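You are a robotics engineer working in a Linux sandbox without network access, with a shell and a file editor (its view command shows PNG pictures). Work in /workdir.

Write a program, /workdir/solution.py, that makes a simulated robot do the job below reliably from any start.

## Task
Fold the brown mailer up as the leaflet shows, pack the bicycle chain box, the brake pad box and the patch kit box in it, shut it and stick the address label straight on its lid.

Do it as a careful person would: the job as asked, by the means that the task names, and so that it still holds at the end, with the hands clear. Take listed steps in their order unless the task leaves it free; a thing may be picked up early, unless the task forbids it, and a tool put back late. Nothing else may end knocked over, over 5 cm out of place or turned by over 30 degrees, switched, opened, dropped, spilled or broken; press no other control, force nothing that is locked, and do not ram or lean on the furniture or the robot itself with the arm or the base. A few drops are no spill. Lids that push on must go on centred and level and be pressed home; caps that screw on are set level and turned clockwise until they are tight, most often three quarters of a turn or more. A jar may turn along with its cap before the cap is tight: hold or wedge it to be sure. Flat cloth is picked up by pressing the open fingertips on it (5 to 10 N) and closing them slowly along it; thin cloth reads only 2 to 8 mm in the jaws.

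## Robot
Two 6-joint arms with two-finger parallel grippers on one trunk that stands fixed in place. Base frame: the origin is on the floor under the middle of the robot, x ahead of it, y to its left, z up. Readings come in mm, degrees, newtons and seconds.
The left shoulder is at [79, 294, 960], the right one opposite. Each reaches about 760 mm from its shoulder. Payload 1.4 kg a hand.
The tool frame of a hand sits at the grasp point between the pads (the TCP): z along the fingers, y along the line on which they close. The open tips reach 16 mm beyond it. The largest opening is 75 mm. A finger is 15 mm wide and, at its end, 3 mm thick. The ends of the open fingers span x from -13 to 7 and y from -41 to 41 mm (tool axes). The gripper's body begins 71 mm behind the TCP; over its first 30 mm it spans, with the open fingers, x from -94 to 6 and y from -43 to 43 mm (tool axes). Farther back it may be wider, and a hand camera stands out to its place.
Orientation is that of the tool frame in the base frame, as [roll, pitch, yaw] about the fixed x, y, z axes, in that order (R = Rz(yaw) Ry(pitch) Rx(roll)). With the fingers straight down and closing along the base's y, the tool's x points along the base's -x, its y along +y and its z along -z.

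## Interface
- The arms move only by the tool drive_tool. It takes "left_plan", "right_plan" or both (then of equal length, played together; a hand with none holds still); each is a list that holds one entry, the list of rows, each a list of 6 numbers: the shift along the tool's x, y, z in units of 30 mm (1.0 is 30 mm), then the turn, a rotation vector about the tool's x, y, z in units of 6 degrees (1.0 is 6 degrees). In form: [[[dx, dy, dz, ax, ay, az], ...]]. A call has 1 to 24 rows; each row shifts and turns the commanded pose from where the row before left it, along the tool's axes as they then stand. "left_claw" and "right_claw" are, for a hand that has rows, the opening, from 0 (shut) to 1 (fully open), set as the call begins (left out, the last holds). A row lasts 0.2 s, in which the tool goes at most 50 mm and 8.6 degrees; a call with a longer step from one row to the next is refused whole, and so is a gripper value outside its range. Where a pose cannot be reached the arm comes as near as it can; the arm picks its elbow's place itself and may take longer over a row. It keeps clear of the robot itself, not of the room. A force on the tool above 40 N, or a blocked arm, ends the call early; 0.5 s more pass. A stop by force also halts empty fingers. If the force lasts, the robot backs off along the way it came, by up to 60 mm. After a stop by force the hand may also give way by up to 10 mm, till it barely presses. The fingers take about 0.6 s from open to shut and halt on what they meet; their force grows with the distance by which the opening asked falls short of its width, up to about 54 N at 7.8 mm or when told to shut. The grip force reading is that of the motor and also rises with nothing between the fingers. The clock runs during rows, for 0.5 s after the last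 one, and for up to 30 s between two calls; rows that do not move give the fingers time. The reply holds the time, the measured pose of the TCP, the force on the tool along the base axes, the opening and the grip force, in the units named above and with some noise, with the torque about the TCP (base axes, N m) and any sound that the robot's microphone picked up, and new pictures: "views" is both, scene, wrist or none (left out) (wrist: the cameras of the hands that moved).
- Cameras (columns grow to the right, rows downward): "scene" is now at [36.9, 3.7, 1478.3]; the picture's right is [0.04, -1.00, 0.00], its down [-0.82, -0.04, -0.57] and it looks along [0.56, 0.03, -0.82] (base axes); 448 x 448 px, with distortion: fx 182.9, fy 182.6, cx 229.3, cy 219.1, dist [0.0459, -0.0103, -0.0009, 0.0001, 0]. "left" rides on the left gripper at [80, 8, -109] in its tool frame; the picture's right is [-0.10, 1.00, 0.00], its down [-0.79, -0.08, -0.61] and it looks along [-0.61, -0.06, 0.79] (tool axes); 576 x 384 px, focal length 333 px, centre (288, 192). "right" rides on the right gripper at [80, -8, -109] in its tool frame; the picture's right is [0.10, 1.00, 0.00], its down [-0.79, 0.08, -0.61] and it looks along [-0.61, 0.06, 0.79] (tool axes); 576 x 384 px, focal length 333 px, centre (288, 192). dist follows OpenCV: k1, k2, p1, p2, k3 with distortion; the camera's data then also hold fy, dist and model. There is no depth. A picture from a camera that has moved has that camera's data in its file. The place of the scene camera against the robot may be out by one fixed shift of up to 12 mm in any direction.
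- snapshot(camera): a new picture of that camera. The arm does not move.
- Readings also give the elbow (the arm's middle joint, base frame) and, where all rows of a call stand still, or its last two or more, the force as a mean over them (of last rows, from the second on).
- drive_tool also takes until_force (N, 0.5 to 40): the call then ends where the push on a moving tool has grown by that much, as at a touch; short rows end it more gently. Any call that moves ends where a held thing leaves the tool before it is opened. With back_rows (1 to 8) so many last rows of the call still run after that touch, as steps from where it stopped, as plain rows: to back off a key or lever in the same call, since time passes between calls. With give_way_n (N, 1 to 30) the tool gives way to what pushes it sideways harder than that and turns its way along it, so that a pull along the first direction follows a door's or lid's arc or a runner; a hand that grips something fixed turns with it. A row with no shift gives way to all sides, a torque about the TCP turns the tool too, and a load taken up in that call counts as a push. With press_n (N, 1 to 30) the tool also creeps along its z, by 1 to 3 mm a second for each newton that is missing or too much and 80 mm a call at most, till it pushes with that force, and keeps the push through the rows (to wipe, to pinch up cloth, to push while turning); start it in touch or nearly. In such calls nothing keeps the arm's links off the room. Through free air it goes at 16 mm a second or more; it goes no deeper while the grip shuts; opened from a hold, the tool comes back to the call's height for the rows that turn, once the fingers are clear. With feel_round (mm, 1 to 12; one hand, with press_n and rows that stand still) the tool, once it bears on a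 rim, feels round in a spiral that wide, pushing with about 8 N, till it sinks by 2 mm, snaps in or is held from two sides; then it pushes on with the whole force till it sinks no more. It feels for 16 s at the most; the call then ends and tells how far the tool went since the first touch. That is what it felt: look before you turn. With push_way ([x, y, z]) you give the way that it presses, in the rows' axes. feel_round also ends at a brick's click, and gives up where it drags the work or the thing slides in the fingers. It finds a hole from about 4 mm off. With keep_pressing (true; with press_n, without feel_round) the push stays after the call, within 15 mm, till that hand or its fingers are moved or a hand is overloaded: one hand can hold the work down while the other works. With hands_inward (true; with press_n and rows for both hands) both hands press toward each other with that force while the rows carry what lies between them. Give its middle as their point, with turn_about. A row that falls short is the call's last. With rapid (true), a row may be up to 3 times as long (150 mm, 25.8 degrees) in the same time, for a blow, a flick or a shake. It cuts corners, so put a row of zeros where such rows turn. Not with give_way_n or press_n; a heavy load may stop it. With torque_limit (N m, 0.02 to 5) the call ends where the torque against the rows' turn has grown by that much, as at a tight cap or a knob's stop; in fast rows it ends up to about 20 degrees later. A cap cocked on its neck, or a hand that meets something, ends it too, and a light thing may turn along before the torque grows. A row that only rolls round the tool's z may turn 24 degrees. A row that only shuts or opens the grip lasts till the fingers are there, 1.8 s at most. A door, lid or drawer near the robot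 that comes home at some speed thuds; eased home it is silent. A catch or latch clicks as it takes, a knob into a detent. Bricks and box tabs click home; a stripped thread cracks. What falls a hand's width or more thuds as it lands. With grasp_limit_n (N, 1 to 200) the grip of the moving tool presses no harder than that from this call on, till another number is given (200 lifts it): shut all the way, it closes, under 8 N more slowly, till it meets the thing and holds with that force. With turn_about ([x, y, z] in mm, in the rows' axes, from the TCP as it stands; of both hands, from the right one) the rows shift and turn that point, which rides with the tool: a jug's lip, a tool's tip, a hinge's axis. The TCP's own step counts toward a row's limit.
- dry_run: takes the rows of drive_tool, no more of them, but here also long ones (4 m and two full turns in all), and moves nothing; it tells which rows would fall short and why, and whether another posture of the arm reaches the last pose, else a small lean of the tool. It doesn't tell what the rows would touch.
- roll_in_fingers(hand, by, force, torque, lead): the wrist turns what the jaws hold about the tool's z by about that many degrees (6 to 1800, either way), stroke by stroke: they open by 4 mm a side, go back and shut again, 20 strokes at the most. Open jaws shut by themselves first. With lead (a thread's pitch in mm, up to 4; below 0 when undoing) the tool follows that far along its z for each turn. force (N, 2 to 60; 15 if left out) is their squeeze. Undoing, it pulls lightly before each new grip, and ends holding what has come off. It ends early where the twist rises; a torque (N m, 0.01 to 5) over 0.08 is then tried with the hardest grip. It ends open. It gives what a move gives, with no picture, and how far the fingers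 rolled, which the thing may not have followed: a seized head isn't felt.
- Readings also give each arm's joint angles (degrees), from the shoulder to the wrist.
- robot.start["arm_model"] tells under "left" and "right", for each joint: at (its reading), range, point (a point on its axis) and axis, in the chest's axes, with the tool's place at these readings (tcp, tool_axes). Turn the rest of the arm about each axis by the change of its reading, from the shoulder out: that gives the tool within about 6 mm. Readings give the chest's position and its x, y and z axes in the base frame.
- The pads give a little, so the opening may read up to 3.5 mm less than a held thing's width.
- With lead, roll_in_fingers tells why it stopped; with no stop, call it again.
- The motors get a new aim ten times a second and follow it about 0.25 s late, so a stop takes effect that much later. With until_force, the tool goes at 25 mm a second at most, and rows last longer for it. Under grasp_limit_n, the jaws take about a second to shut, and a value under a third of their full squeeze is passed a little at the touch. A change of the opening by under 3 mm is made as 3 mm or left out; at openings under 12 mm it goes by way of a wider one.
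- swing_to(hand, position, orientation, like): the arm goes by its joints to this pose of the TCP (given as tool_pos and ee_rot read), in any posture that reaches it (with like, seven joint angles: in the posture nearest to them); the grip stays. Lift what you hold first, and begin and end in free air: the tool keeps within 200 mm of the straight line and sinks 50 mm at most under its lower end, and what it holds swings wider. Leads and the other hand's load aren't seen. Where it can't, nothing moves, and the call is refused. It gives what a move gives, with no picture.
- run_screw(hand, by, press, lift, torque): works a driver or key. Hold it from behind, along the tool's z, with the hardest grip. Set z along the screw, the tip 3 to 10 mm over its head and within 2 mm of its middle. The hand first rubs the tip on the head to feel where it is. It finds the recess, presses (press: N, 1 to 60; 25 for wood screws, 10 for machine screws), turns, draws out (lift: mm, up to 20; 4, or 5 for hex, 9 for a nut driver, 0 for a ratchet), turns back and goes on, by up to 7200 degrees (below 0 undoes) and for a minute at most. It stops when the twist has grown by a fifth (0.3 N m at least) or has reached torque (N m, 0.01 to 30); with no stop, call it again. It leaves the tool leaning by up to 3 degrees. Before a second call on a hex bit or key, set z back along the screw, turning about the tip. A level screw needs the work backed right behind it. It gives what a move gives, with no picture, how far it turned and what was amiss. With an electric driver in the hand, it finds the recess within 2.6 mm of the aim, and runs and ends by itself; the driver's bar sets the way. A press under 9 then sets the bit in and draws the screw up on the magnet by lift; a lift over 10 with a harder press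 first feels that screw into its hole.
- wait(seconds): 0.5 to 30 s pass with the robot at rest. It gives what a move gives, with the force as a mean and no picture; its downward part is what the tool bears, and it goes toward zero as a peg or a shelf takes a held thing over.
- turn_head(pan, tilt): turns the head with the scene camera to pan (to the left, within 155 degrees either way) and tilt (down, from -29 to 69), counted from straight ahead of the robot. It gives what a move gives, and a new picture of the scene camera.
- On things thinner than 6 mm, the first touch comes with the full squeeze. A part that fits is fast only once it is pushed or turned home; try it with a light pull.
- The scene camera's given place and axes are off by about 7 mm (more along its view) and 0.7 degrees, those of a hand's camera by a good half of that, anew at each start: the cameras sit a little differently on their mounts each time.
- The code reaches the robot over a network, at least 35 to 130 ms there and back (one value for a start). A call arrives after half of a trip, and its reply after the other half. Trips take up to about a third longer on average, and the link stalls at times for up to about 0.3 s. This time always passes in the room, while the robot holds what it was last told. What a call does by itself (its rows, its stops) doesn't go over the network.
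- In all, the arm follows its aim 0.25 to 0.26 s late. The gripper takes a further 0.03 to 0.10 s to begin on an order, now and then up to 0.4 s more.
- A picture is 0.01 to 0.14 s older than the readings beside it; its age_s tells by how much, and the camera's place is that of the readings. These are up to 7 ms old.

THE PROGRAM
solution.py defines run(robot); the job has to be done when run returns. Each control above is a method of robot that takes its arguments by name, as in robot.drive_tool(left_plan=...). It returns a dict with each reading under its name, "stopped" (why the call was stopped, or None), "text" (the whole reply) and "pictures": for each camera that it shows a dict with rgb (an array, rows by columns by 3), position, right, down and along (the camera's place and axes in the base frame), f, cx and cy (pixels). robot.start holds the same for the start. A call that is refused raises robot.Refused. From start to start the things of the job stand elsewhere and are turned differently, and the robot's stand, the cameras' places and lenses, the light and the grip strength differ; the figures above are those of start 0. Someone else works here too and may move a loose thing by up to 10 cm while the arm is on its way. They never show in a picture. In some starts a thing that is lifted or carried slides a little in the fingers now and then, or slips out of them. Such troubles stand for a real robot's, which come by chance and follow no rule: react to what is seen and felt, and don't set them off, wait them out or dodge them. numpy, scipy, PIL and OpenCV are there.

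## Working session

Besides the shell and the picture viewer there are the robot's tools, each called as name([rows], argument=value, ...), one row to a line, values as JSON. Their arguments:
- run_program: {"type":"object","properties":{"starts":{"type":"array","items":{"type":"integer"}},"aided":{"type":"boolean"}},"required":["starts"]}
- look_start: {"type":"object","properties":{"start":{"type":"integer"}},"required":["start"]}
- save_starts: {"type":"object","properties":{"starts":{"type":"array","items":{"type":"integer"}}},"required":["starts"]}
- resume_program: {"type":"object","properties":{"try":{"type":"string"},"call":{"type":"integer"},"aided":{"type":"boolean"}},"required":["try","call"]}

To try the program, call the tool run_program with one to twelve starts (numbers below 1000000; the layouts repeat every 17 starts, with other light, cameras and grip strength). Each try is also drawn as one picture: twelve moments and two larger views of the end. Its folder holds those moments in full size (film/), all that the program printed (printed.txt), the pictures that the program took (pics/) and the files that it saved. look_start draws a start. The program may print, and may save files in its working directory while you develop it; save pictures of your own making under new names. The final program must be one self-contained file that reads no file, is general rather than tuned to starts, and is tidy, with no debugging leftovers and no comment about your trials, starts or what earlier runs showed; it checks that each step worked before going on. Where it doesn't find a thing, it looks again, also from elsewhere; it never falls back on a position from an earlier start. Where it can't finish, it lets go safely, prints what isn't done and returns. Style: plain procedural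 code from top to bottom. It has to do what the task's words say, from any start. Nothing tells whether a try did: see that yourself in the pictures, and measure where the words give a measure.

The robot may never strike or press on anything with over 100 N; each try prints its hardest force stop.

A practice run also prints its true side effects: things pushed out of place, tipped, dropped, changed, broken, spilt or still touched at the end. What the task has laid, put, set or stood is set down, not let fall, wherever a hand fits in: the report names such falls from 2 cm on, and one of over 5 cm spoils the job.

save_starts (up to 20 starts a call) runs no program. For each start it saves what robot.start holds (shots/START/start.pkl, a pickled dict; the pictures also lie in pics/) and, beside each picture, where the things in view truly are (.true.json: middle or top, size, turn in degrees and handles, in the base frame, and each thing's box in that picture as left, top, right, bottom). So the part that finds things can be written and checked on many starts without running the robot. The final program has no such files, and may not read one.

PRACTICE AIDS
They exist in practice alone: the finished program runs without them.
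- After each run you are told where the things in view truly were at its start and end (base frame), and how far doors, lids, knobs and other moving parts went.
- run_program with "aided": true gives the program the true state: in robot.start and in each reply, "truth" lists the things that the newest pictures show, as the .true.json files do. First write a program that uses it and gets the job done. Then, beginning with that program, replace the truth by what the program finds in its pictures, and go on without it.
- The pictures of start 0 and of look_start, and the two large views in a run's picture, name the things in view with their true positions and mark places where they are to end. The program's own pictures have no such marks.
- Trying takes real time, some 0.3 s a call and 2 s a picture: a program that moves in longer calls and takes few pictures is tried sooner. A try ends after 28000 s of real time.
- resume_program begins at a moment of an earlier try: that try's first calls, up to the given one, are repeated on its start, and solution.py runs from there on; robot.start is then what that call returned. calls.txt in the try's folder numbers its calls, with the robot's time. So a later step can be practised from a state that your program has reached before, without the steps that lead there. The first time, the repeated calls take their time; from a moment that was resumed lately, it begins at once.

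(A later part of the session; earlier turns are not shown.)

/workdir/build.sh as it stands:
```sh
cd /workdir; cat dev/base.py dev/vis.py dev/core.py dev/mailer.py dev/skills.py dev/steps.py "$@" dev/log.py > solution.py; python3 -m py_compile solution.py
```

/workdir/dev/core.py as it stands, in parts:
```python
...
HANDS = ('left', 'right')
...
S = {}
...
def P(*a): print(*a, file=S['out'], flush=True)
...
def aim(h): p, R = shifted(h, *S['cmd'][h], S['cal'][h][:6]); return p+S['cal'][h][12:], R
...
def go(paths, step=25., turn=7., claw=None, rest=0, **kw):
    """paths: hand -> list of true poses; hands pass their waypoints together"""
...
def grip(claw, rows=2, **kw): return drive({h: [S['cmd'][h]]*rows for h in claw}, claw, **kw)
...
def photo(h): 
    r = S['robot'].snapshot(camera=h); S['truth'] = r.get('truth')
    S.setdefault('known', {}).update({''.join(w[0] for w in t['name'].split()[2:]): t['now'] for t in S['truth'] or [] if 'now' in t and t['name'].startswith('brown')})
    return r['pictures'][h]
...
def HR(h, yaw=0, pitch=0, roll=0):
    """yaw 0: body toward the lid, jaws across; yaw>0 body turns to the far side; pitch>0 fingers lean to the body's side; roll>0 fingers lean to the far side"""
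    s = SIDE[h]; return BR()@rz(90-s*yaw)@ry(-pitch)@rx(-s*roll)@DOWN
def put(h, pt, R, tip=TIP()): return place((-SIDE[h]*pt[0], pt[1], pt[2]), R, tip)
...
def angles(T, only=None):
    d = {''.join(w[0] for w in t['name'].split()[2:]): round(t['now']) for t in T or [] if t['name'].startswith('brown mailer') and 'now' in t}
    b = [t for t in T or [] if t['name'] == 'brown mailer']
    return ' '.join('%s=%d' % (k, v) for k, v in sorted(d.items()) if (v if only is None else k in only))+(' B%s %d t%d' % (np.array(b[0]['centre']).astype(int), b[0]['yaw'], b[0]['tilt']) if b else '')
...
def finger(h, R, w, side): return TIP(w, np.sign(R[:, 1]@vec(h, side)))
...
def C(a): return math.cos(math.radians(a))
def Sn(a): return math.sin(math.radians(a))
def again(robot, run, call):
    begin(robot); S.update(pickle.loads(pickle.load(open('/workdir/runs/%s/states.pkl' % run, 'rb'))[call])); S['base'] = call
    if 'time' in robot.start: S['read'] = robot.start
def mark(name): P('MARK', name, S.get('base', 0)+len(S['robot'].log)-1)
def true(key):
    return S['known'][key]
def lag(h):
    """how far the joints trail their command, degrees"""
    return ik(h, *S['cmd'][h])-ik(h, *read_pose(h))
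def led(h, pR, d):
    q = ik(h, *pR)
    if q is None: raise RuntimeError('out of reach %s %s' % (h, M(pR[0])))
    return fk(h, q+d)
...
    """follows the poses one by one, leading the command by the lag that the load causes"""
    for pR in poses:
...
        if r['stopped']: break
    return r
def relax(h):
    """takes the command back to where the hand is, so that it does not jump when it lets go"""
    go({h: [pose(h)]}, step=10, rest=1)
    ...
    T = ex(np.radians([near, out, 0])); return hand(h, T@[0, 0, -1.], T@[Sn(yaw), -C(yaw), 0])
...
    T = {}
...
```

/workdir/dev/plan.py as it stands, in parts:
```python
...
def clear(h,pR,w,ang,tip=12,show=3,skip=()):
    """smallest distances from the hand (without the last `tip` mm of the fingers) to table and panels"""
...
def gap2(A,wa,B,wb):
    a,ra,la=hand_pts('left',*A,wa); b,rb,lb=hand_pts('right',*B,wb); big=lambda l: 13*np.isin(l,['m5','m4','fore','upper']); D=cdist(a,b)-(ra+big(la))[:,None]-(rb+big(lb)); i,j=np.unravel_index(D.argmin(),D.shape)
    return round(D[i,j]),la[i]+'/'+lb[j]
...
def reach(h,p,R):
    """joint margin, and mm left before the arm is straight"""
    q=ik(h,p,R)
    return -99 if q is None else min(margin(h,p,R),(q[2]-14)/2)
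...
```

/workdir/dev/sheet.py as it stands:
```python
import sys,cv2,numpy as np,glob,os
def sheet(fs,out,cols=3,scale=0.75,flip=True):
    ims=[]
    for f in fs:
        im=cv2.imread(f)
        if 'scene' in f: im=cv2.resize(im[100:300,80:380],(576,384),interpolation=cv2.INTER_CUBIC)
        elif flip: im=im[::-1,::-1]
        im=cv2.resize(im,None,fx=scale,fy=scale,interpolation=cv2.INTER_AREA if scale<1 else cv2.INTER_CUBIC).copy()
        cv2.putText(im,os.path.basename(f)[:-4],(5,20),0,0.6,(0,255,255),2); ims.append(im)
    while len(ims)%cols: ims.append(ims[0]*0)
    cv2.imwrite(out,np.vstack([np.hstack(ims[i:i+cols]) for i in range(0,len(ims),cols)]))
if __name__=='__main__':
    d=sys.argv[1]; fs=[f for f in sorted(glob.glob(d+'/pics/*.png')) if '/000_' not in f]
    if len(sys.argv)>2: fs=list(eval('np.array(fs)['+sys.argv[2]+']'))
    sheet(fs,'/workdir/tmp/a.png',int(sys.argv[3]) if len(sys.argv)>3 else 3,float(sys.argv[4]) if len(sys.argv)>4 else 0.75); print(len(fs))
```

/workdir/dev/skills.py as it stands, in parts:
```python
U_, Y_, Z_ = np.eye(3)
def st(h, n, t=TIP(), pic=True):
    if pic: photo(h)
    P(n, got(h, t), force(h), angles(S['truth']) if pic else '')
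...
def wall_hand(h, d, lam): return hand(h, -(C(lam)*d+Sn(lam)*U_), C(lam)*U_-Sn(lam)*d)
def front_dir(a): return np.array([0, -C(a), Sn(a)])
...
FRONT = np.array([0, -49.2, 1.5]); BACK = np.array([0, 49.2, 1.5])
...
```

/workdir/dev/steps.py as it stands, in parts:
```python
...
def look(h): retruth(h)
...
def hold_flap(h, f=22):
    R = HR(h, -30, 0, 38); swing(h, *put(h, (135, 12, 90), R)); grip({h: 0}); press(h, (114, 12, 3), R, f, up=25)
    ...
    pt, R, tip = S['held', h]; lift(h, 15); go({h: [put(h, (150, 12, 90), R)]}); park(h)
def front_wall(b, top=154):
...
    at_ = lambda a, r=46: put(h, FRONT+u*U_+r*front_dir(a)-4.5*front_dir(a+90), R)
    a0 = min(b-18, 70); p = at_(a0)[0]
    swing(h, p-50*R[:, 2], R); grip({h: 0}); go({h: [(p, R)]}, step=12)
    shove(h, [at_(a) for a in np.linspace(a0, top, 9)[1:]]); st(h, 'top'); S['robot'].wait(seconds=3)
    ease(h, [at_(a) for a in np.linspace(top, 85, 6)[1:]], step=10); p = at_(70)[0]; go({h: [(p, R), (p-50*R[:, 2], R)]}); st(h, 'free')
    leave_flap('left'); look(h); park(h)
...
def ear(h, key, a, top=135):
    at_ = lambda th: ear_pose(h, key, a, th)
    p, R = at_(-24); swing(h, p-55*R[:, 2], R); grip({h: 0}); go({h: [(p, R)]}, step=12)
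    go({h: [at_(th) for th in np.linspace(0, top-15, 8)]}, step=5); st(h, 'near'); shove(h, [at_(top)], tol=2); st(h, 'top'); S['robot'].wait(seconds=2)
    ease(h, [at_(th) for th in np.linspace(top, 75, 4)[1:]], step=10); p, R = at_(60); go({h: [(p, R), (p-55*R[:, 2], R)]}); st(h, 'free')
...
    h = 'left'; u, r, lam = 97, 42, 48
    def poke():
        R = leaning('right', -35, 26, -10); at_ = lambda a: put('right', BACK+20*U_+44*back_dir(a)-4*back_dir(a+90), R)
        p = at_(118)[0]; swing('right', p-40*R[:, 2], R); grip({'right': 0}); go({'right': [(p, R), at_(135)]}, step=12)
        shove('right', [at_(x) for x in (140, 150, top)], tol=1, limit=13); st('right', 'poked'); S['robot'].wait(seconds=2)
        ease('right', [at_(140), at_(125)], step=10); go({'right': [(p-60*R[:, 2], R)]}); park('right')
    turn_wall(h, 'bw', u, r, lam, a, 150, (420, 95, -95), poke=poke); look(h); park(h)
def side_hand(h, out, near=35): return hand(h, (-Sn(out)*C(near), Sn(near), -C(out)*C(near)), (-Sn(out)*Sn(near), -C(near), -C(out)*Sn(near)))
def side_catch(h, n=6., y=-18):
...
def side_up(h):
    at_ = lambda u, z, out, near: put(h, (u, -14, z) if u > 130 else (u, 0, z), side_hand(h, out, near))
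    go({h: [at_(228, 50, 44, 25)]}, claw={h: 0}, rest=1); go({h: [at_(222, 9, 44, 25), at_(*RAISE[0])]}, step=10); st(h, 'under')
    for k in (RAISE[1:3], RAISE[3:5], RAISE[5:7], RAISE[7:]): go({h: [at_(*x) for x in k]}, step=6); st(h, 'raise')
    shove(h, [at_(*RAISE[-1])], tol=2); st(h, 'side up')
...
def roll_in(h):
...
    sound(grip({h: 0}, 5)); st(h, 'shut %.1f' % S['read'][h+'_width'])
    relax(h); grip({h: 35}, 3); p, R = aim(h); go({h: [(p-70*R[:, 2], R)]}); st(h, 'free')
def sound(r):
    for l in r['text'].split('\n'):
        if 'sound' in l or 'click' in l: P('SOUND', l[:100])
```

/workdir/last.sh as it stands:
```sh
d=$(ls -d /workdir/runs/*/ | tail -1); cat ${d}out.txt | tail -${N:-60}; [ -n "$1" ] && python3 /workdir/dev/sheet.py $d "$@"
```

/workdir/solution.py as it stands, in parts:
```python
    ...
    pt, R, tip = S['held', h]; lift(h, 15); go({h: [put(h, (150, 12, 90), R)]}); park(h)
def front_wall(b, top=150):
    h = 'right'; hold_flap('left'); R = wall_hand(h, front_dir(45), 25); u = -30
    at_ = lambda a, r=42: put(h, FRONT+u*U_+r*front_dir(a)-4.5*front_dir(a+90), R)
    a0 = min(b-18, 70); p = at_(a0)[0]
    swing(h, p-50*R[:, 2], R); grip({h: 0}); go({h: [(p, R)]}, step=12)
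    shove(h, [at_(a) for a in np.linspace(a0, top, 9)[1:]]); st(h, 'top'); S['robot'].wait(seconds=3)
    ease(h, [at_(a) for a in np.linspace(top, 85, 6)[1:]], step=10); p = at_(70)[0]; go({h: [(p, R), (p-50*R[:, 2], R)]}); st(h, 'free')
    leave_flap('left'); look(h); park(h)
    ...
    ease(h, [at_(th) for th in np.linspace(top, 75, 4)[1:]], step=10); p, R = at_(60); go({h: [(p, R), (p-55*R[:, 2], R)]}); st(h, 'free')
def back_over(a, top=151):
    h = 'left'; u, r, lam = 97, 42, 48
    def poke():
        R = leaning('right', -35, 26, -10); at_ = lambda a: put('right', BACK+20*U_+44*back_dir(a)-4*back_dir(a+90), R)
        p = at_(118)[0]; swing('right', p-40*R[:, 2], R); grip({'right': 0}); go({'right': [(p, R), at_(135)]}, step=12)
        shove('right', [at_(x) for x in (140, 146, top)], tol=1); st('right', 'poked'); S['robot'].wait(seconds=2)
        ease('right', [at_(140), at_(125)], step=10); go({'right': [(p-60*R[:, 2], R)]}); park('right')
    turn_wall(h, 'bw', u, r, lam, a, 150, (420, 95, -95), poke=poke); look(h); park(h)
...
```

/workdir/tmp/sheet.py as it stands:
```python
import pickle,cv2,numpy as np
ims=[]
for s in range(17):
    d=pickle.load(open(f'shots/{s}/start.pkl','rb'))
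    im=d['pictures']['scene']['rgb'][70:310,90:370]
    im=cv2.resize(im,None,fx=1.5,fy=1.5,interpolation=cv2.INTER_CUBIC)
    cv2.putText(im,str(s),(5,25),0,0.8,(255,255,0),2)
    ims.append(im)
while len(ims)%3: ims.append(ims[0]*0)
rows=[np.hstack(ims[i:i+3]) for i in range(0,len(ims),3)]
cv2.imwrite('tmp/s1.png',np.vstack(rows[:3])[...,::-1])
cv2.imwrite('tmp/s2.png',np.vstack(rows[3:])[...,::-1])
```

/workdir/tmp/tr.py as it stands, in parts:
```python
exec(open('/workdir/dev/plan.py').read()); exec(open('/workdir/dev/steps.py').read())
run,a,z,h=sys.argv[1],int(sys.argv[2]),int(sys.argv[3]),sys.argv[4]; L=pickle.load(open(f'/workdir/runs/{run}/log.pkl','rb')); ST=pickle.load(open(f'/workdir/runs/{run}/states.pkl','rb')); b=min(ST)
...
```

```bash
cd /workdir
python3 - <<'E'
s=open('dev/core.py').read()
a=s.index('def track'); b=s.index('def relax')
s=s[:a]+'''def track(h, poses, gain=1., most=(4, 6, 5, 16, 14, 8), limit=16., **kw):
    """follows the poses one by one, leading the command by the lag that the load causes"""
    for pR in poses:
        k = gain*min(1, limit/(np.linalg.norm(S['read'][h+'_wrist_force'])+1e-9))
        r = go({h: [led(h, pR, np.clip(lag(h)*k, -np.array(most), most))]}, **kw)
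        if r['stopped']: break
    return r
'''+s[b:]+'''def full(name):
    T = {}
    for c in ('scene', 'left', 'right'): photo(c); T.update({t['name']: t for t in S['truth']})
    P('FULL', name, angles(list(T.values())))
'''
open('dev/core.py','w').write(s)
s=open('dev/steps.py').read()
a=s.index('ROLL = '); b=s.index('def sound')
s=s[:a]+'''def wedge(psi, r=36., s=36., t1=90.):
    """where the outer and the inner fingertip touch the double wall"""
    e = lambda a: np.array([C(a), 0, Sn(a)]); A = np.array([88.4, 0, 1.5])
    return A+r*e(t1)+3.2*e(t1-90), A+55.2*e(t1)+6.7*e(t1+psi/2)+s*e(t1+psi)+3.2*e(t1+psi-90)
def roll_pose(h, psi):
    O, I = wedge(psi, np.interp(psi, [100, 170], [38, 27]), np.interp(psi, [100, 170], [36, 30])); d = I-O
    out = max(0, math.degrees(math.atan2(d[2], -d[0]))); w = np.linalg.norm(d)-3.4; R = side_hand(h, out)
    return put(h, O, R, finger(h, R, w, U_)), w, out
def roll_in(h):
    (p, R), w, out = roll_pose(h, 40); I = wedge(40, 38, 36)[1]
    go({h: [put(h, (92, 0, 68), side_hand(h, 56)), put(h, (84, 0, 88), side_hand(h, 62)), put(h, I+[4, 0, 0], R)]}, step=8); st(h, 'high')
    for x in (w/3, 2*w/3): go({h: [put(h, I+[4, 0, 0], R, finger(h, R, x, -U_))]}, claw={h: x}, rest=1)
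    st(h, 'open')
    for psi in (40, 60, 80, 100, 118, 135, 150, 162, 173):
        pR, w, out = roll_pose(h, psi); r = track(h, [pR], claw={h: w}, rest=1, limit=9); st(h, 'roll %d' % psi, finger(h, pR[1], S['read'][h+'_width'], U_)); sound(r)
    sound(grip({h: 0}, 5)); st(h, 'shut %.1f' % S['read'][h+'_width'])
    relax(h); grip({h: 35}, 3); p, R = aim(h); go({h: [(p-70*R[:, 2], R)]}); st(h, 'free')
'''+s[b:]
s=s.replace("def back_over(a, top=151):","def back_over(a, top=160):").replace("for x in (140, 146, top)], tol=1)","for x in (140, 150, top)], tol=1, limit=13)")
s=s.replace("h = 'right'; hold_flap('left'); R = wall_hand(h, front_dir(45), 25); u = -30","h = 'right'; hold_flap('left', 29); R = wall_hand(h, front_dir(45), 25); u = -45").replace("lambda a, r=42: put(h, FRONT","lambda a, r=46: put(h, FRONT").replace("def front_wall(b, top=150)","def front_wall(b, top=154)")
open('dev/steps.py','w').write(s)
E
cat > tmp/p9.py <<'E'
exec(open('/workdir/dev/plan.py').read()); exec(open('/workdir/dev/steps.py').read())
S['box']=np.array([430.,93,-90]); A=dict(fw=85,bw=84)
for h in HANDS:
  k=h[0]
  for psi in (40,60,80,100,118,135,150,162,173):
    pR,w,out=roll_pose(h,psi); print(psi,round(w),round(out),round(reach(h,*pR)),clear(h,pR,w,dict(A,**{k+'ow':90,k+'wt':psi/2,k+'iw':psi/2,k+'fe':90,k+'be':90}),8,3,skip=(k+'ow',k+'wt',k+'iw',k+'fe',k+'be')))
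h='right'; R = wall_hand(h, front_dir(45), 25)
for a in (30,100,154):
    p,_=put(h, FRONT-45*U_+46*front_dir(a)-4.5*front_dir(a+90), R); print(reach('right',p,R),gap2(put('left',(114,12,3),HR('left',-30,0,38)),0,(p,R),0),clear(h,(p,R),0,dict(fw=a,bw=88)))
E
python3 tmp/p9.py
cat > dev/e28.py <<'E'
def main(robot):
    again(robot,'032_start12',100)
    S['box']=np.array([392.8,34.6,-67.2]); back_over(52); mark('back')
    front_wall(true('fw')); full('front'); mark('front')
    hold_flap('left',28); mark('held')
    ear('right','bw',true('bw')); full('be'); ear('right','fw',true('fw')); look('right'); full('ears'); mark('ears')
    side_catch('right'); mark('caught'); side_up('right'); full('sideup'); mark('sideup')
    if true('row') > 50: roll_in('right'); full('rolled'); mark('rolled')
E
sh build.sh dev/e28.py
```

```text
40 56 64 33 llw/f- 33 base/f+ 35 table/f+ 37
60 53 50 33 llw/f- 27 fw/f+ 36 base/f+ 36
80 50 37 35 llw/f- 25 l/f- 28 tf/f- 29
100 45 23 39 llw/f+ 18 tf/f- 19 l/f- 20
118 39 14 41 llw/f+ 17 l/f- 18 tf/f- 19
135 32 7 43 llw/f+ 17 l/f- 18 tf/f- 21
150 25 2 45 llw/f+ 17 l/f- 17 fw/f- 22
162 19 0 45 l/f- 17 llw/f+ 17 fw/f- 21
173 13 0 45 l/f- 17 llw/f+ 17 fw/f- 20
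40 56 64 26 rlw/f+ 33 base/f- 35 table/f- 37
60 53 50 45 rlw/f+ 27 fw/f- 36 base/f- 36
80 50 37 52 rlw/f+ 25 l/f+ 28 tf/f+ 29
100 45 23 50 rlw/f- 18 tf/f+ 19 l/f+ 20
118 39 14 47 rlw/f- 17 l/f+ 18 tf/f+ 19
135 32 7 44 rlw/f- 17 l/f+ 18 tf/f+ 21
150 25 2 42 rlw/f- 17 l/f+ 17 fw/f+ 22
162 19 0 41 l/f+ 17 rlw/f- 17 fw/f+ 21
173 13 0 42 l/f+ 17 rlw/f- 17 fw/f+ 20
46.270352789197524 (37, 'cam/f-') fw/f- -1 table/f+ 23 lfe/f- 31
43.64947762770083 (26, 'cam/f-') fw/f- 6 lfe/f- 34 base/f+ 47
41.13357878096851 (34, 'cam/f+') fw/f+ 9 base/f+ 25 table/f+ 28
```

resume_program(try="032_start12", call=100, aided=true)

```text
start 12: the program ran to its end; ended at 321 s after 160 calls; force stops 0; side effects: spares mailer left side is still touched; picture: runs/041_start12/film.png
truly, at the start (base frame, mm): brown mailer middle [404.0, 88.0, 751.0], turned -74.0 degrees; bicycle chain box middle [394.0, 456.0, 760.0], turned -21.0 degrees; brown mailer inside top [408.0, 89.0, 753.0], turned -74.0 degrees; brake pad box middle [646.0, 288.0, 759.0], turned -110.0 degrees; patch kit box middle [405.0, -228.0, 760.0], turned 27.0 degrees; address label middle [615.0, -127.0, 826.0], turned -114.0 degrees; brown mailer left wall top middle [363.0, 229.0, 751.0], turned to -0.0 degrees (shut 90.0, open 0.0); brown mailer left inner wall middle [355.0, 258.0, 751.0], turned to -0.0 degrees (shut 90.0, open 0.0); brown mailer left outer wall middle [372.0, 199.0, 751.0], turned to -0.0 degrees (shut 90.0, open 0.0); brown mailer left front ear middle [302.0, 169.0, 751.0], turned to -0.0 degrees (shut 90.0, open 0.0); brown mailer right front ear middle [361.0, -35.0, 751.0], turned to -0.0 degrees (shut 90.0, open 0.0); brown mailer left back ear middle [447.0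, 211.0, 751.0], turned to 0.0 degrees (shut 90.0, open 0.0); brown mailer front wall middle [331.0, 67.0, 751.0], turned to 0.0 degrees (shut 90.0, open 0.0); brown mailer right outer wall middle [436.0, -24.0, 751.0], turned to -0.0 degrees (shut 90.0, open 0.0); brown mailer right wall top middle [445.0, -53.0, 751.0], turned to -0.0 degrees (shut 90.0, open 0.0); brown mailer right inner wall middle [453.0, -82.0, 751.0], turned to -0.0 degrees (shut 90.0, open 0.0)
truly, at the end (base frame, mm): brown mailer middle [419.0, 95.0, 752.0], turned -92.0 degrees; bicycle chain box middle [394.0, 456.0, 760.0], turned -21.0 degrees; brown mailer inside top [423.0, 95.0, 753.0], turned -92.0 degrees; brake pad box middle [646.0, 288.0, 759.0], turned -110.0 degrees; patch kit box middle [405.0, -228.0, 760.0], turned 27.0 degrees; address label middle [615.0, -127.0, 825.0], turned -114.0 degrees; brown mailer left outer wall middle [422.0, 211.0, 751.0], turned to 0.0 degrees (shut 90.0, open 0.0); brown mailer left wall top middle [423.0, 241.0, 752.0], turned to 1.2 degrees (shut 90.0, open 0.0); brown mailer left back ear middle [477.0, 199.0, 777.0], turned to -0.7 degrees (shut 90.0, open 0.0); brown mailer left inner wall middle [424.0, 271.0, 753.0], turned to 1.2 degrees (shut 90.0, open 0.0); brown mailer right inner wall middle [416.0, -16.0, 828.0], turned to 16.8 degrees (shut 90.0, open 0.0); brown mailer left front ear middle [363.0, 202.0, 776.0], turned to -14.4 degrees (shut 90.0, open 0.0); brown mailer right front ear middle [382.0, 6.0, 781.0], turned to 78.1 degrees (shut 90.0, open 0.0); brown mailer right wall top middle [415.0, -26.0, 799.0], turned to 41.2 degrees (shut 90.0, open 0.0); brown mailer right outer wall middle [416.0, -10.0, 774.0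], turned to 53.3 degrees (shut 90.0, open 0.0); brown mailer left lid wing middle [496.0, 189.0, 851.0], turned to -0.4 degrees (shut 90.0, open 0.0)
truly, parts that move: brown mailer left wall top turns from 90 (shut) to 0 (open) degrees: -0 at the start, -0 to 1.6 on the way, 1.2 at the end; brown mailer left inner wall turns from 90 (shut) to 0 (open) degrees: -0 at the start, -0 to 1.3 on the way, 1.2 at the end; brown mailer left outer wall turns from 90 (shut) to 0 (open) degrees: -0 at the start, -0 to 6.3 on the way, 0 at the end; brown mailer left front ear turns from 90 (shut) to 0 (open) degrees: -0 at the start, -32 to 0.7 on the way, -14.4 at the end; brown mailer right front ear turns from 90 (shut) to 0 (open) degrees: -0 at the start, -32 to 129.3 on the way, 78.1 at the end; brown mailer left back ear turns from 90 (shut) to 0 (open) degrees: 0 at the start, -8.2 to 0.6 on the way, -0.7 at the end; brown mailer front wall turns from 90 (shut) to 0 (open) degrees: 0 at the start, 0 to 149.6 on the way, 82.6 at the end; brown mailer right outer wall turns from 90 (shut) to 0 (open) degrees: -0 at the start, -0.1 to 94.5 on the way, 53.3 at the end
```

```bash
cd /workdir; N=90 sh last.sh '-15:-3' 4 0.6 | sed -E 's/ (l[a-z]*)=-?[012]\b//g' | grep -v '^   '
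```

```text
top cmd 150 hand 149.3 [85.3  8.  31.8] [  0.3   2.2 -12.4] bw=139 fw=46 l=4 lbe=-8 low=6 B[403  78 770] -92 t9
poked [19.2 12.  21.5] [-4.3 -5.6 -5.8] bw=140 fw=43 l=4 lbe=-6 low=5 rbe=-12 B[395  81 759] -95 t5
back hand 89.9 [96.2 50.3 45.8] [ 0.4  0.8 -0.4] bw=90 fw=43 B[415  95 752] -93 t0
free [147.   46.7  84.8] [2.4 3.6 1.6] bw=82 fw=43 B[415  95 751] -93 t0
box [422.8  92.6 -93.2] bw=82 fw=43 B[415  95 751] -93 t0
MARK back 127
top [-48.2  -6.5  28.7] [-2.  10.  -9.7] bw=82 fw=149 lfe=-28 rfe=-28 B[419  95 751] -92 t0
free [ -25.  -100.3   74. ] [ 2.9 -0.3  1.4] bw=82 fw=88 lfe=-14 rfe=-14 B[419  95 752] -92 t0
box [426.8  91.6 -92.2] bw=82 fw=88 lfe=-14 rfe=-14 B[419  94 752] -92 t0
FULL front fw=88 lfe=-14 B[419  94 752] -92 t0
MARK front 160
MARK held 164
near [72.3 16.8 14. ] [-0.3 -2.6  2.4] lfe=-14 rbe=112 rfe=-14 B[419  94 752] -92 t0
top [59.9 21.9 19.2] [-0.1  0.2 -1. ] bw=74 lfe=-14 rbe=133 rfe=-14 B[419  94 752] -92 t0
free [149.   29.5  46.5] [1.1 0.1 0.9] lfe=-14 rbe=75 B[419  94 752] -92 t0
FULL be lfe=-14 rbe=75 B[419  94 752] -92 t0
near [ 77.  -13.5  10.8] [-2.4  1.4 -0.5] lfe=-14 rbe=75 rfe=106 rwt=1 B[419  95 752] -92 t0
top [ 63.2 -22.7  12.4] [-0.8  0.2 -0.5] fw=83 lfe=-14 rbe=75 rfe=129 rwt=1 B[419  95 752] -92 t0
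free [149.2 -32.4  43.6] [ 1.9 -0.9  0.4] lfe=-14 rbe=75 rfe=74 rwt=1 B[419  95 752] -92 t0
box [426.8  92.6 -92.2] lfe=-14 rbe=75 rfe=74 rwt=1 B[419  95 752] -92 t0
FULL ears lfe=-14 rbe=75 rfe=74 rwt=1 B[419  95 752] -92 t0
MARK ears 196
top [176.5 -21.2  40.9] [-4.8  0.7 -1.7] lfe=-14 rbe=75 rfe=74 riw=30 row=4 rwt=27 B[419  95 751] -92 t0
out [234.3 -16.7  58.9] [ 1.5 -0.3  1. ] lfe=-14 rfe=74 riw=17 row=1 rwt=13 B[419  95 752] -92 t0
MARK caught 211
under [205.3 -15.5   9.4] [-0.4  0.2 -0.8] lfe=-14 rfe=74 riw=17 row=1 rwt=13 B[419  95 752] -92 t0
raise [187.6 -13.7  31.4] [0.4 0.  3.2] lfe=-14 rfe=74 riw=22 row=3 rwt=18 B[419  95 752] -92 t0
raise [148.5 -13.5  66.1] [-2.  -1.2  0.4] lfe=-14 rbe=75 rfe=74 riw=35 row=20 rwt=31 B[419  95 755] -92 t2
raise [110.1   1.5  65.8] [-1.7  0.9 -0.5] lfe=-14 rbe=82 rfe=83 riw=20 row=69 rwt=20 B[419  95 752] -92 t0
raise [96.1  1.9 42.6] [-2.1  0.4 -0.3] lfe=-14 rbe=88 rfe=88 riw=17 row=85 rwt=14 B[419  95 752] -92 t0
side up [92.5  1.6 43.3] [-1.6  0.3  0.4] lfe=-14 rbe=89 rfe=89 riw=17 row=89 rwt=14 B[419  95 752] -92 t0
FULL sideup lfe=-14 rfe=89 riw=17 row=89 rwt=14 B[419  95 752] -92 t0
MARK sideup 228
high [74.2  0.6 88.5] [-2.8  1.5  1.7] lfe=-14 low=3 rfe=90 riw=18 row=90 rwt=17 B[419  95 756] -92 t3
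open [73.1  2.8 89.8] [-1.1  0.8 -2.7] lfe=-14 rfe=90 riw=24 row=90 rwt=24 B[419  95 751] -92 t0
roll 40 [86.6 11.2 61.9] [-2.1  0.6 -6. ] lfe=-14 rfe=100 riw=18 row=92 rwt=21 B[419  95 751] -92 t0
roll 60 [85.1 21.  61.7] [-3.   0.6 -7.8] lfe=-14 rfe=102 riw=18 row=92 rwt=23 B[419  95 751] -92 t0
roll 80 [81.5 14.6 60.3] [ -3.4  -0.6 -12.6] lfe=-14 rfe=111 riw=18 row=94 rwt=34 B[419  95 751] -92 t0
roll 100 [80.7 13.6 60.4] [ -3.2   1.2 -12.1] lfe=-14 rfe=110 riw=19 row=94 rwt=42 B[419  95 751] -92 t0
roll 118 [79.  15.1 59.2] [ -1.3  -0.6 -13. ] lfe=-14 rfe=107 riw=19 row=93 rwt=58 B[419  95 751] -92 t0
roll 135 [77.6 15.2 58.4] [ -1.3   0.1 -14.4] bw=74 lfe=-14 rfe=105 riw=20 row=93 rwt=67 B[419  95 751] -92 t0
roll 150 [76.4 15.6 58.1] [ -0.2   0.5 -15.6] bw=74 lfe=-14 rfe=105 riw=21 row=93 rwt=71 B[419  95 751] -92 t0
roll 162 [77.9 17.4 57.6] [ -2.4   2.5 -15. ] bw=75 lfe=-14 rfe=106 riw=22 row=93 rwt=73 B[419  95 751] -92 t0
roll 173 [77.4 17.8 57.7] [  1.1   2.1 -17.1] bw=75 lfe=-14 rfe=107 riw=22 row=93 rwt=74 B[419  95 751] -92 t0
shut 0.0 [73.7 17.9 57.6] [ -1.1   3.2 -17.1] bw=76 lfe=-14 rfe=117 riw=23 row=94 rwt=74 B[419  95 751] -92 t0
free [ 74.9 -25.4 109.5] [ 2.1 -2.3 -0.6] lfe=-14 rfe=78 riw=17 row=53 rwt=41 B[419  95 752] -92 t0
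FULL rolled lfe=-14 rfe=78 riw=17 row=53 rwt=41 B[419  95 752] -92 t0
MARK rolled 260
12
```

```bash
cd /workdir; python3 - <<'E'
s=open('dev/steps.py').read()
a=s.index('def roll_in'); b=s.index("        pR, w, out = roll_pose(h, psi); r =")
s=s[:a]+'''def roll_in(h):
    (p, R), w, out = roll_pose(h, 70); I = wedge(40, 38, 37)[1]
    go({h: [put(h, (92, 0, 68), side_hand(h, 48)), put(h, (84, 0, 88), side_hand(h, 46)), put(h, I, R)]}, step=8); st(h, 'high')
    for x in (w/3, 2*w/3, w): go({h: [put(h, I, R, finger(h, R, x, -U_))]}, claw={h: x}, rest=1)
    st(h, 'open')
    for psi in (70, 85, 100, 118, 135, 150, 162, 173):
'''+s[b:]
open('dev/steps.py','w').write(s)
E
cat > dev/e27.py <<'E'
def main(robot):
    again(robot,'041_start12',228)
    roll_in('right'); full('rolled'); mark('rolled')
E
sh build.sh dev/e27.py
```

```text
(no output)
```

resume_program(try="041_start12", call=228, aided=true)

```text
start 12: the program ran to its end; ended at 319 s after 31 calls; force stops 0; side effects: spares mailer left side is still touched; picture: runs/042_start12/film.png
truly, at the start (base frame, mm): brown mailer middle [404.0, 88.0, 751.0], turned -74.0 degrees; bicycle chain box middle [394.0, 456.0, 760.0], turned -21.0 degrees; brown mailer inside top [408.0, 89.0, 753.0], turned -74.0 degrees; brake pad box middle [646.0, 288.0, 759.0], turned -110.0 degrees; patch kit box middle [405.0, -228.0, 760.0], turned 27.0 degrees; address label middle [615.0, -127.0, 826.0], turned -114.0 degrees; brown mailer left wall top middle [363.0, 229.0, 751.0], turned to -0.0 degrees (shut 90.0, open 0.0); brown mailer left inner wall middle [355.0, 258.0, 751.0], turned to -0.0 degrees (shut 90.0, open 0.0); brown mailer left outer wall middle [372.0, 199.0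, 751.0], turned to -0.0 degrees (shut 90.0, open 0.0); brown mailer left front ear middle [302.0, 169.0, 751.0], turned to -0.0 degrees (shut 90.0, open 0.0); brown mailer right front ear middle [361.0, -35.0, 751.0], turned to -0.0 degrees (shut 90.0, open 0.0); brown mailer left back ear middle [447.0, 211.0, 751.0], turned to 0.0 degrees (shut 90.0, open 0.0); brown mailer front wall middle [331.0, 67.0, 751.0], turned to 0.0 degrees (shut 90.0, open 0.0); brown mailer right outer wall middle [436.0, -24.0, 751.0], turned to -0.0 degrees (shut 90.0, open 0.0); brown mailer right wall top middle [445.0, -53.0, 751.0], turned to -0.0 degrees (shut 90.0, open 0.0); brown mailer right inner wall middle [453.0, -82.0, 751.0], turned to -0.0 degrees (shut 90.0, open 0.0)
truly, at the end (base frame, mm): brown mailer middle [414.0, 94.0, 751.0], turned -95.0 degrees; bicycle chain box middle [394.0, 456.0, 760.0], turned -21.0 degrees; brown mailer inside top [418.0, 93.0, 753.0], turned -95.0 degrees; brake pad box middle [646.0, 288.0, 759.0], turned -110.0 degrees; patch kit box middle [405.0, -228.0, 760.0], turned 27.0 degrees; address label middle [615.0, -127.0, 825.0], turned -114.0 degrees; brown mailer left outer wall middle [423.0, 209.0, 751.0], turned to -0.0 degrees (shut 90.0, open 0.0); brown mailer left wall top middle [426.0, 240.0, 752.0], turned to 1.1 degrees (shut 90.0, open 0.0); brown mailer right inner wall middle [406.0, -4.0, 813.0], turned to 69.6 degrees (shut 90.0, open 0.0); brown mailer left back ear middle [478.0, 195.0, 777.0], turned to -0.7 degrees (shut 90.0, open 0.0); brown mailer left inner wall middle [428.0, 270.0, 753.0], turned to 1.2 degrees (shut 90.0, open 0.0); brown mailer right front ear middle [373.0, 7.0, 781.0], turned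 to 77.6 degrees (shut 90.0, open 0.0); brown mailer left front ear middle [363.0, 203.0, 776.0], turned to -14.4 degrees (shut 90.0, open 0.0); brown mailer right wall top middle [404.0, -28.0, 798.0], turned to 33.7 degrees (shut 90.0, open 0.0); brown mailer right outer wall middle [405.0, -11.0, 773.0], turned to 51.9 degrees (shut 90.0, open 0.0); brown mailer right back ear middle [442.0, 1.0, 782.0], turned to 75.2 degrees (shut 90.0, open 0.0)
truly, parts that move: brown mailer left wall top turns from 90 (shut) to 0 (open) degrees: -0 at the start, -0 to 1.6 on the way, 1.1 at the end; brown mailer left inner wall turns from 90 (shut) to 0 (open) degrees: -0 at the start, -0 to 1.3 on the way, 1.2 at the end; brown mailer left outer wall turns from 90 (shut) to 0 (open) degrees: -0 at the start, -0.4 to 6.3 on the way, -0 at the end; brown mailer left front ear turns from 90 (shut) to 0 (open) degrees: -0 at the start, -32 to 0.7 on the way, -14.4 at the end; brown mailer right front ear turns from 90 (shut) to 0 (open) degrees: -0 at the start, -32 to 129.3 on the way, 77.6 at the end; brown mailer left back ear turns from 90 (shut) to 0 (open) degrees: 0 at the start, -8.2 to 0.6 on the way, -0.7 at the end; brown mailer front wall turns from 90 (shut) to 0 (open) degrees: 0 at the start, 0 to 149.6 on the way, 82.6 at the end; brown mailer right outer wall turns from 90 (shut) to 0 (open) degrees: -0 at the start, -0.1 to 93.1 on the way, 51.9 at the end
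```

```bash
cd /workdir; N=90 sh last.sh '-15:-3' 4 0.6 | sed -E 's/ (l[a-z]*)=-?[012]\b//g' | grep -v '^   '
```

```text
high [73.9 -0.5 83.7] [-1.4 -0.3  0.4] lfe=-14 low=3 rbe=90 rfe=90 riw=21 row=90 rwt=22 B[419  95 756] -92 t3
open [84.2  1.3 76.5] [-0.6  1.1 -1.6] lfe=-14 rbe=89 rfe=89 riw=22 row=89 rwt=20 B[419  95 752] -92 t0
roll 70 [91.7  1.4 44.3] [-3.3  1.2 -2.6] lfe=-14 rbe=92 rfe=92 riw=32 row=91 rwt=29 B[419  95 751] -92 t0
roll 85 [89.8  2.1 40.2] [-1.6  1.  -2.1] lfe=-14 rbe=100 rfe=105 riw=36 row=93 rwt=43 B[419  95 751] -92 t0
roll 100 [91.1  2.1 41.7] [-1.6  1.2 -2.6] lfe=-14 rbe=100 rfe=102 riw=38 row=92 rwt=56 B[419  95 751] -92 t0
roll 118 [90.2  2.1 41.7] [-1.9  1.1 -2.4] lfe=-14 rbe=99 rfe=95 riw=44 row=91 rwt=64 B[419  95 751] -92 t0
roll 135 [89.7  2.2 37. ] [-1.4  0.1 -4.2] lfe=-14 rbe=100 rfe=96 riw=63 row=91 rwt=68 B[419  95 751] -92 t0
roll 150 [91.5  0.7 30.7] [-2.   1.5 -2.5] lfe=-14 rbe=89 rfe=89 riw=89 row=88 rwt=63 B[419  95 751] -92 t0
roll 162 [90.5  0.6 30.5] [-2.4  1.1 -3.8] lfe=-14 rbe=89 rfe=89 riw=106 row=89 rwt=59 B[419  95 751] -92 t0
STOP stopped in row 2 (right hand): the held thing left the tool; the commanded pose is now the measured one
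roll 173 [89.4  3.2 31.4] [-0.7 -0.6  0.7] lfe=-14 rbe=90 rfe=90 riw=122 row=90 rwt=49 B[420  96 752] -92 t0
shut 8.0 [83.2  1.9 30.5] [ 0.4 -1.   0. ] lfe=-14 rbe=90 rfe=90 riw=123 row=90 rwt=56 B[420  96 752] -92 t0
free [ 84.1 -38.7  85.4] [ 2.7 -0.9  1.4] lfe=-14 rbe=75 rfe=78 riw=70 row=52 rwt=34 B[414  94 751] -95 t0
FULL rolled lfe=-14 rbe=75 rfe=78 riw=70 row=52 rwt=34 B[414  94 751] -95 t0
MARK rolled 259
12
```

View /workdir/tmp/a.png

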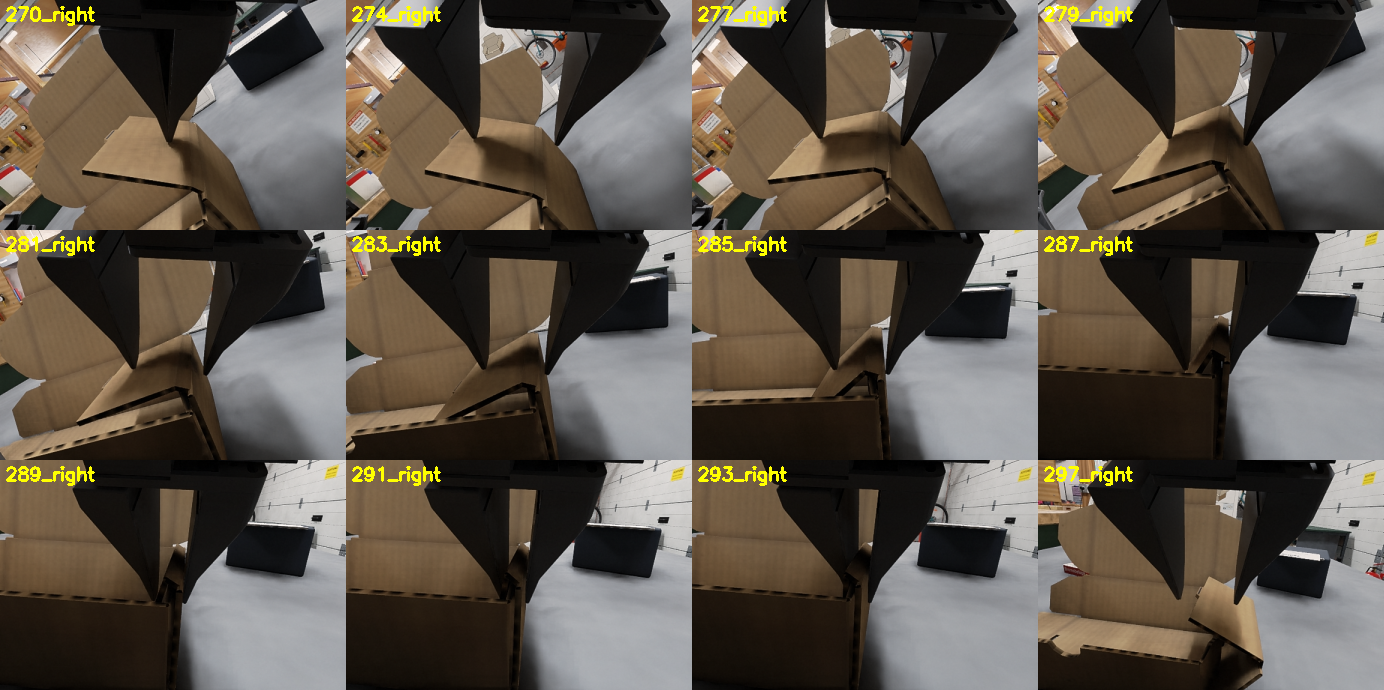

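```bash
cd /workdir; ls; wc -l dev/*.py | tail -50; cat build.sh last.sh
```

```text
__pycache__
build.sh
dev
last.sh
pics
runs
shots
solution.py
start0
tmp
   48 dev/base.py
  225 dev/core.py
   29 dev/e1.py
   19 dev/e10.py
   32 dev/e11.py
   33 dev/e12.py
   20 dev/e13.py
   21 dev/e14.py
   16 dev/e15.py
   19 dev/e16.py
   19 dev/e17.py
    7 dev/e18.py
   18 dev/e19.py
   22 dev/e2.py
   17 dev/e20.py
   21 dev/e21.py
    8 dev/e22.py
    8 dev/e23.py
    5 dev/e24.py
    6 dev/e25.py
    5 dev/e26.py
    3 dev/e27.py
    8 dev/e28.py
   19 dev/e3.py
   35 dev/e4.py
   27 dev/e5.py
   15 dev/e6.py
   30 dev/e7.py
   38 dev/e8.py
   28 dev/e9.py
   18 dev/kin.py
   22 dev/log.py
   23 dev/mailer.py
   98 dev/plan.py
   15 dev/sheet.py
   59 dev/skills.py
  125 dev/steps.py
   79 dev/vis.py
 1240 total
cd /workdir; cat dev/base.py dev/vis.py dev/core.py dev/mailer.py dev/skills.py dev/steps.py "$@" dev/log.py > solution.py; python3 -m py_compile solution.py
d=$(ls -d /workdir/runs/*/ | tail -1); cat ${d}out.txt | tail -${N:-60}; [ -n "$1" ] && python3 /workdir/dev/sheet.py $d "$@"
```

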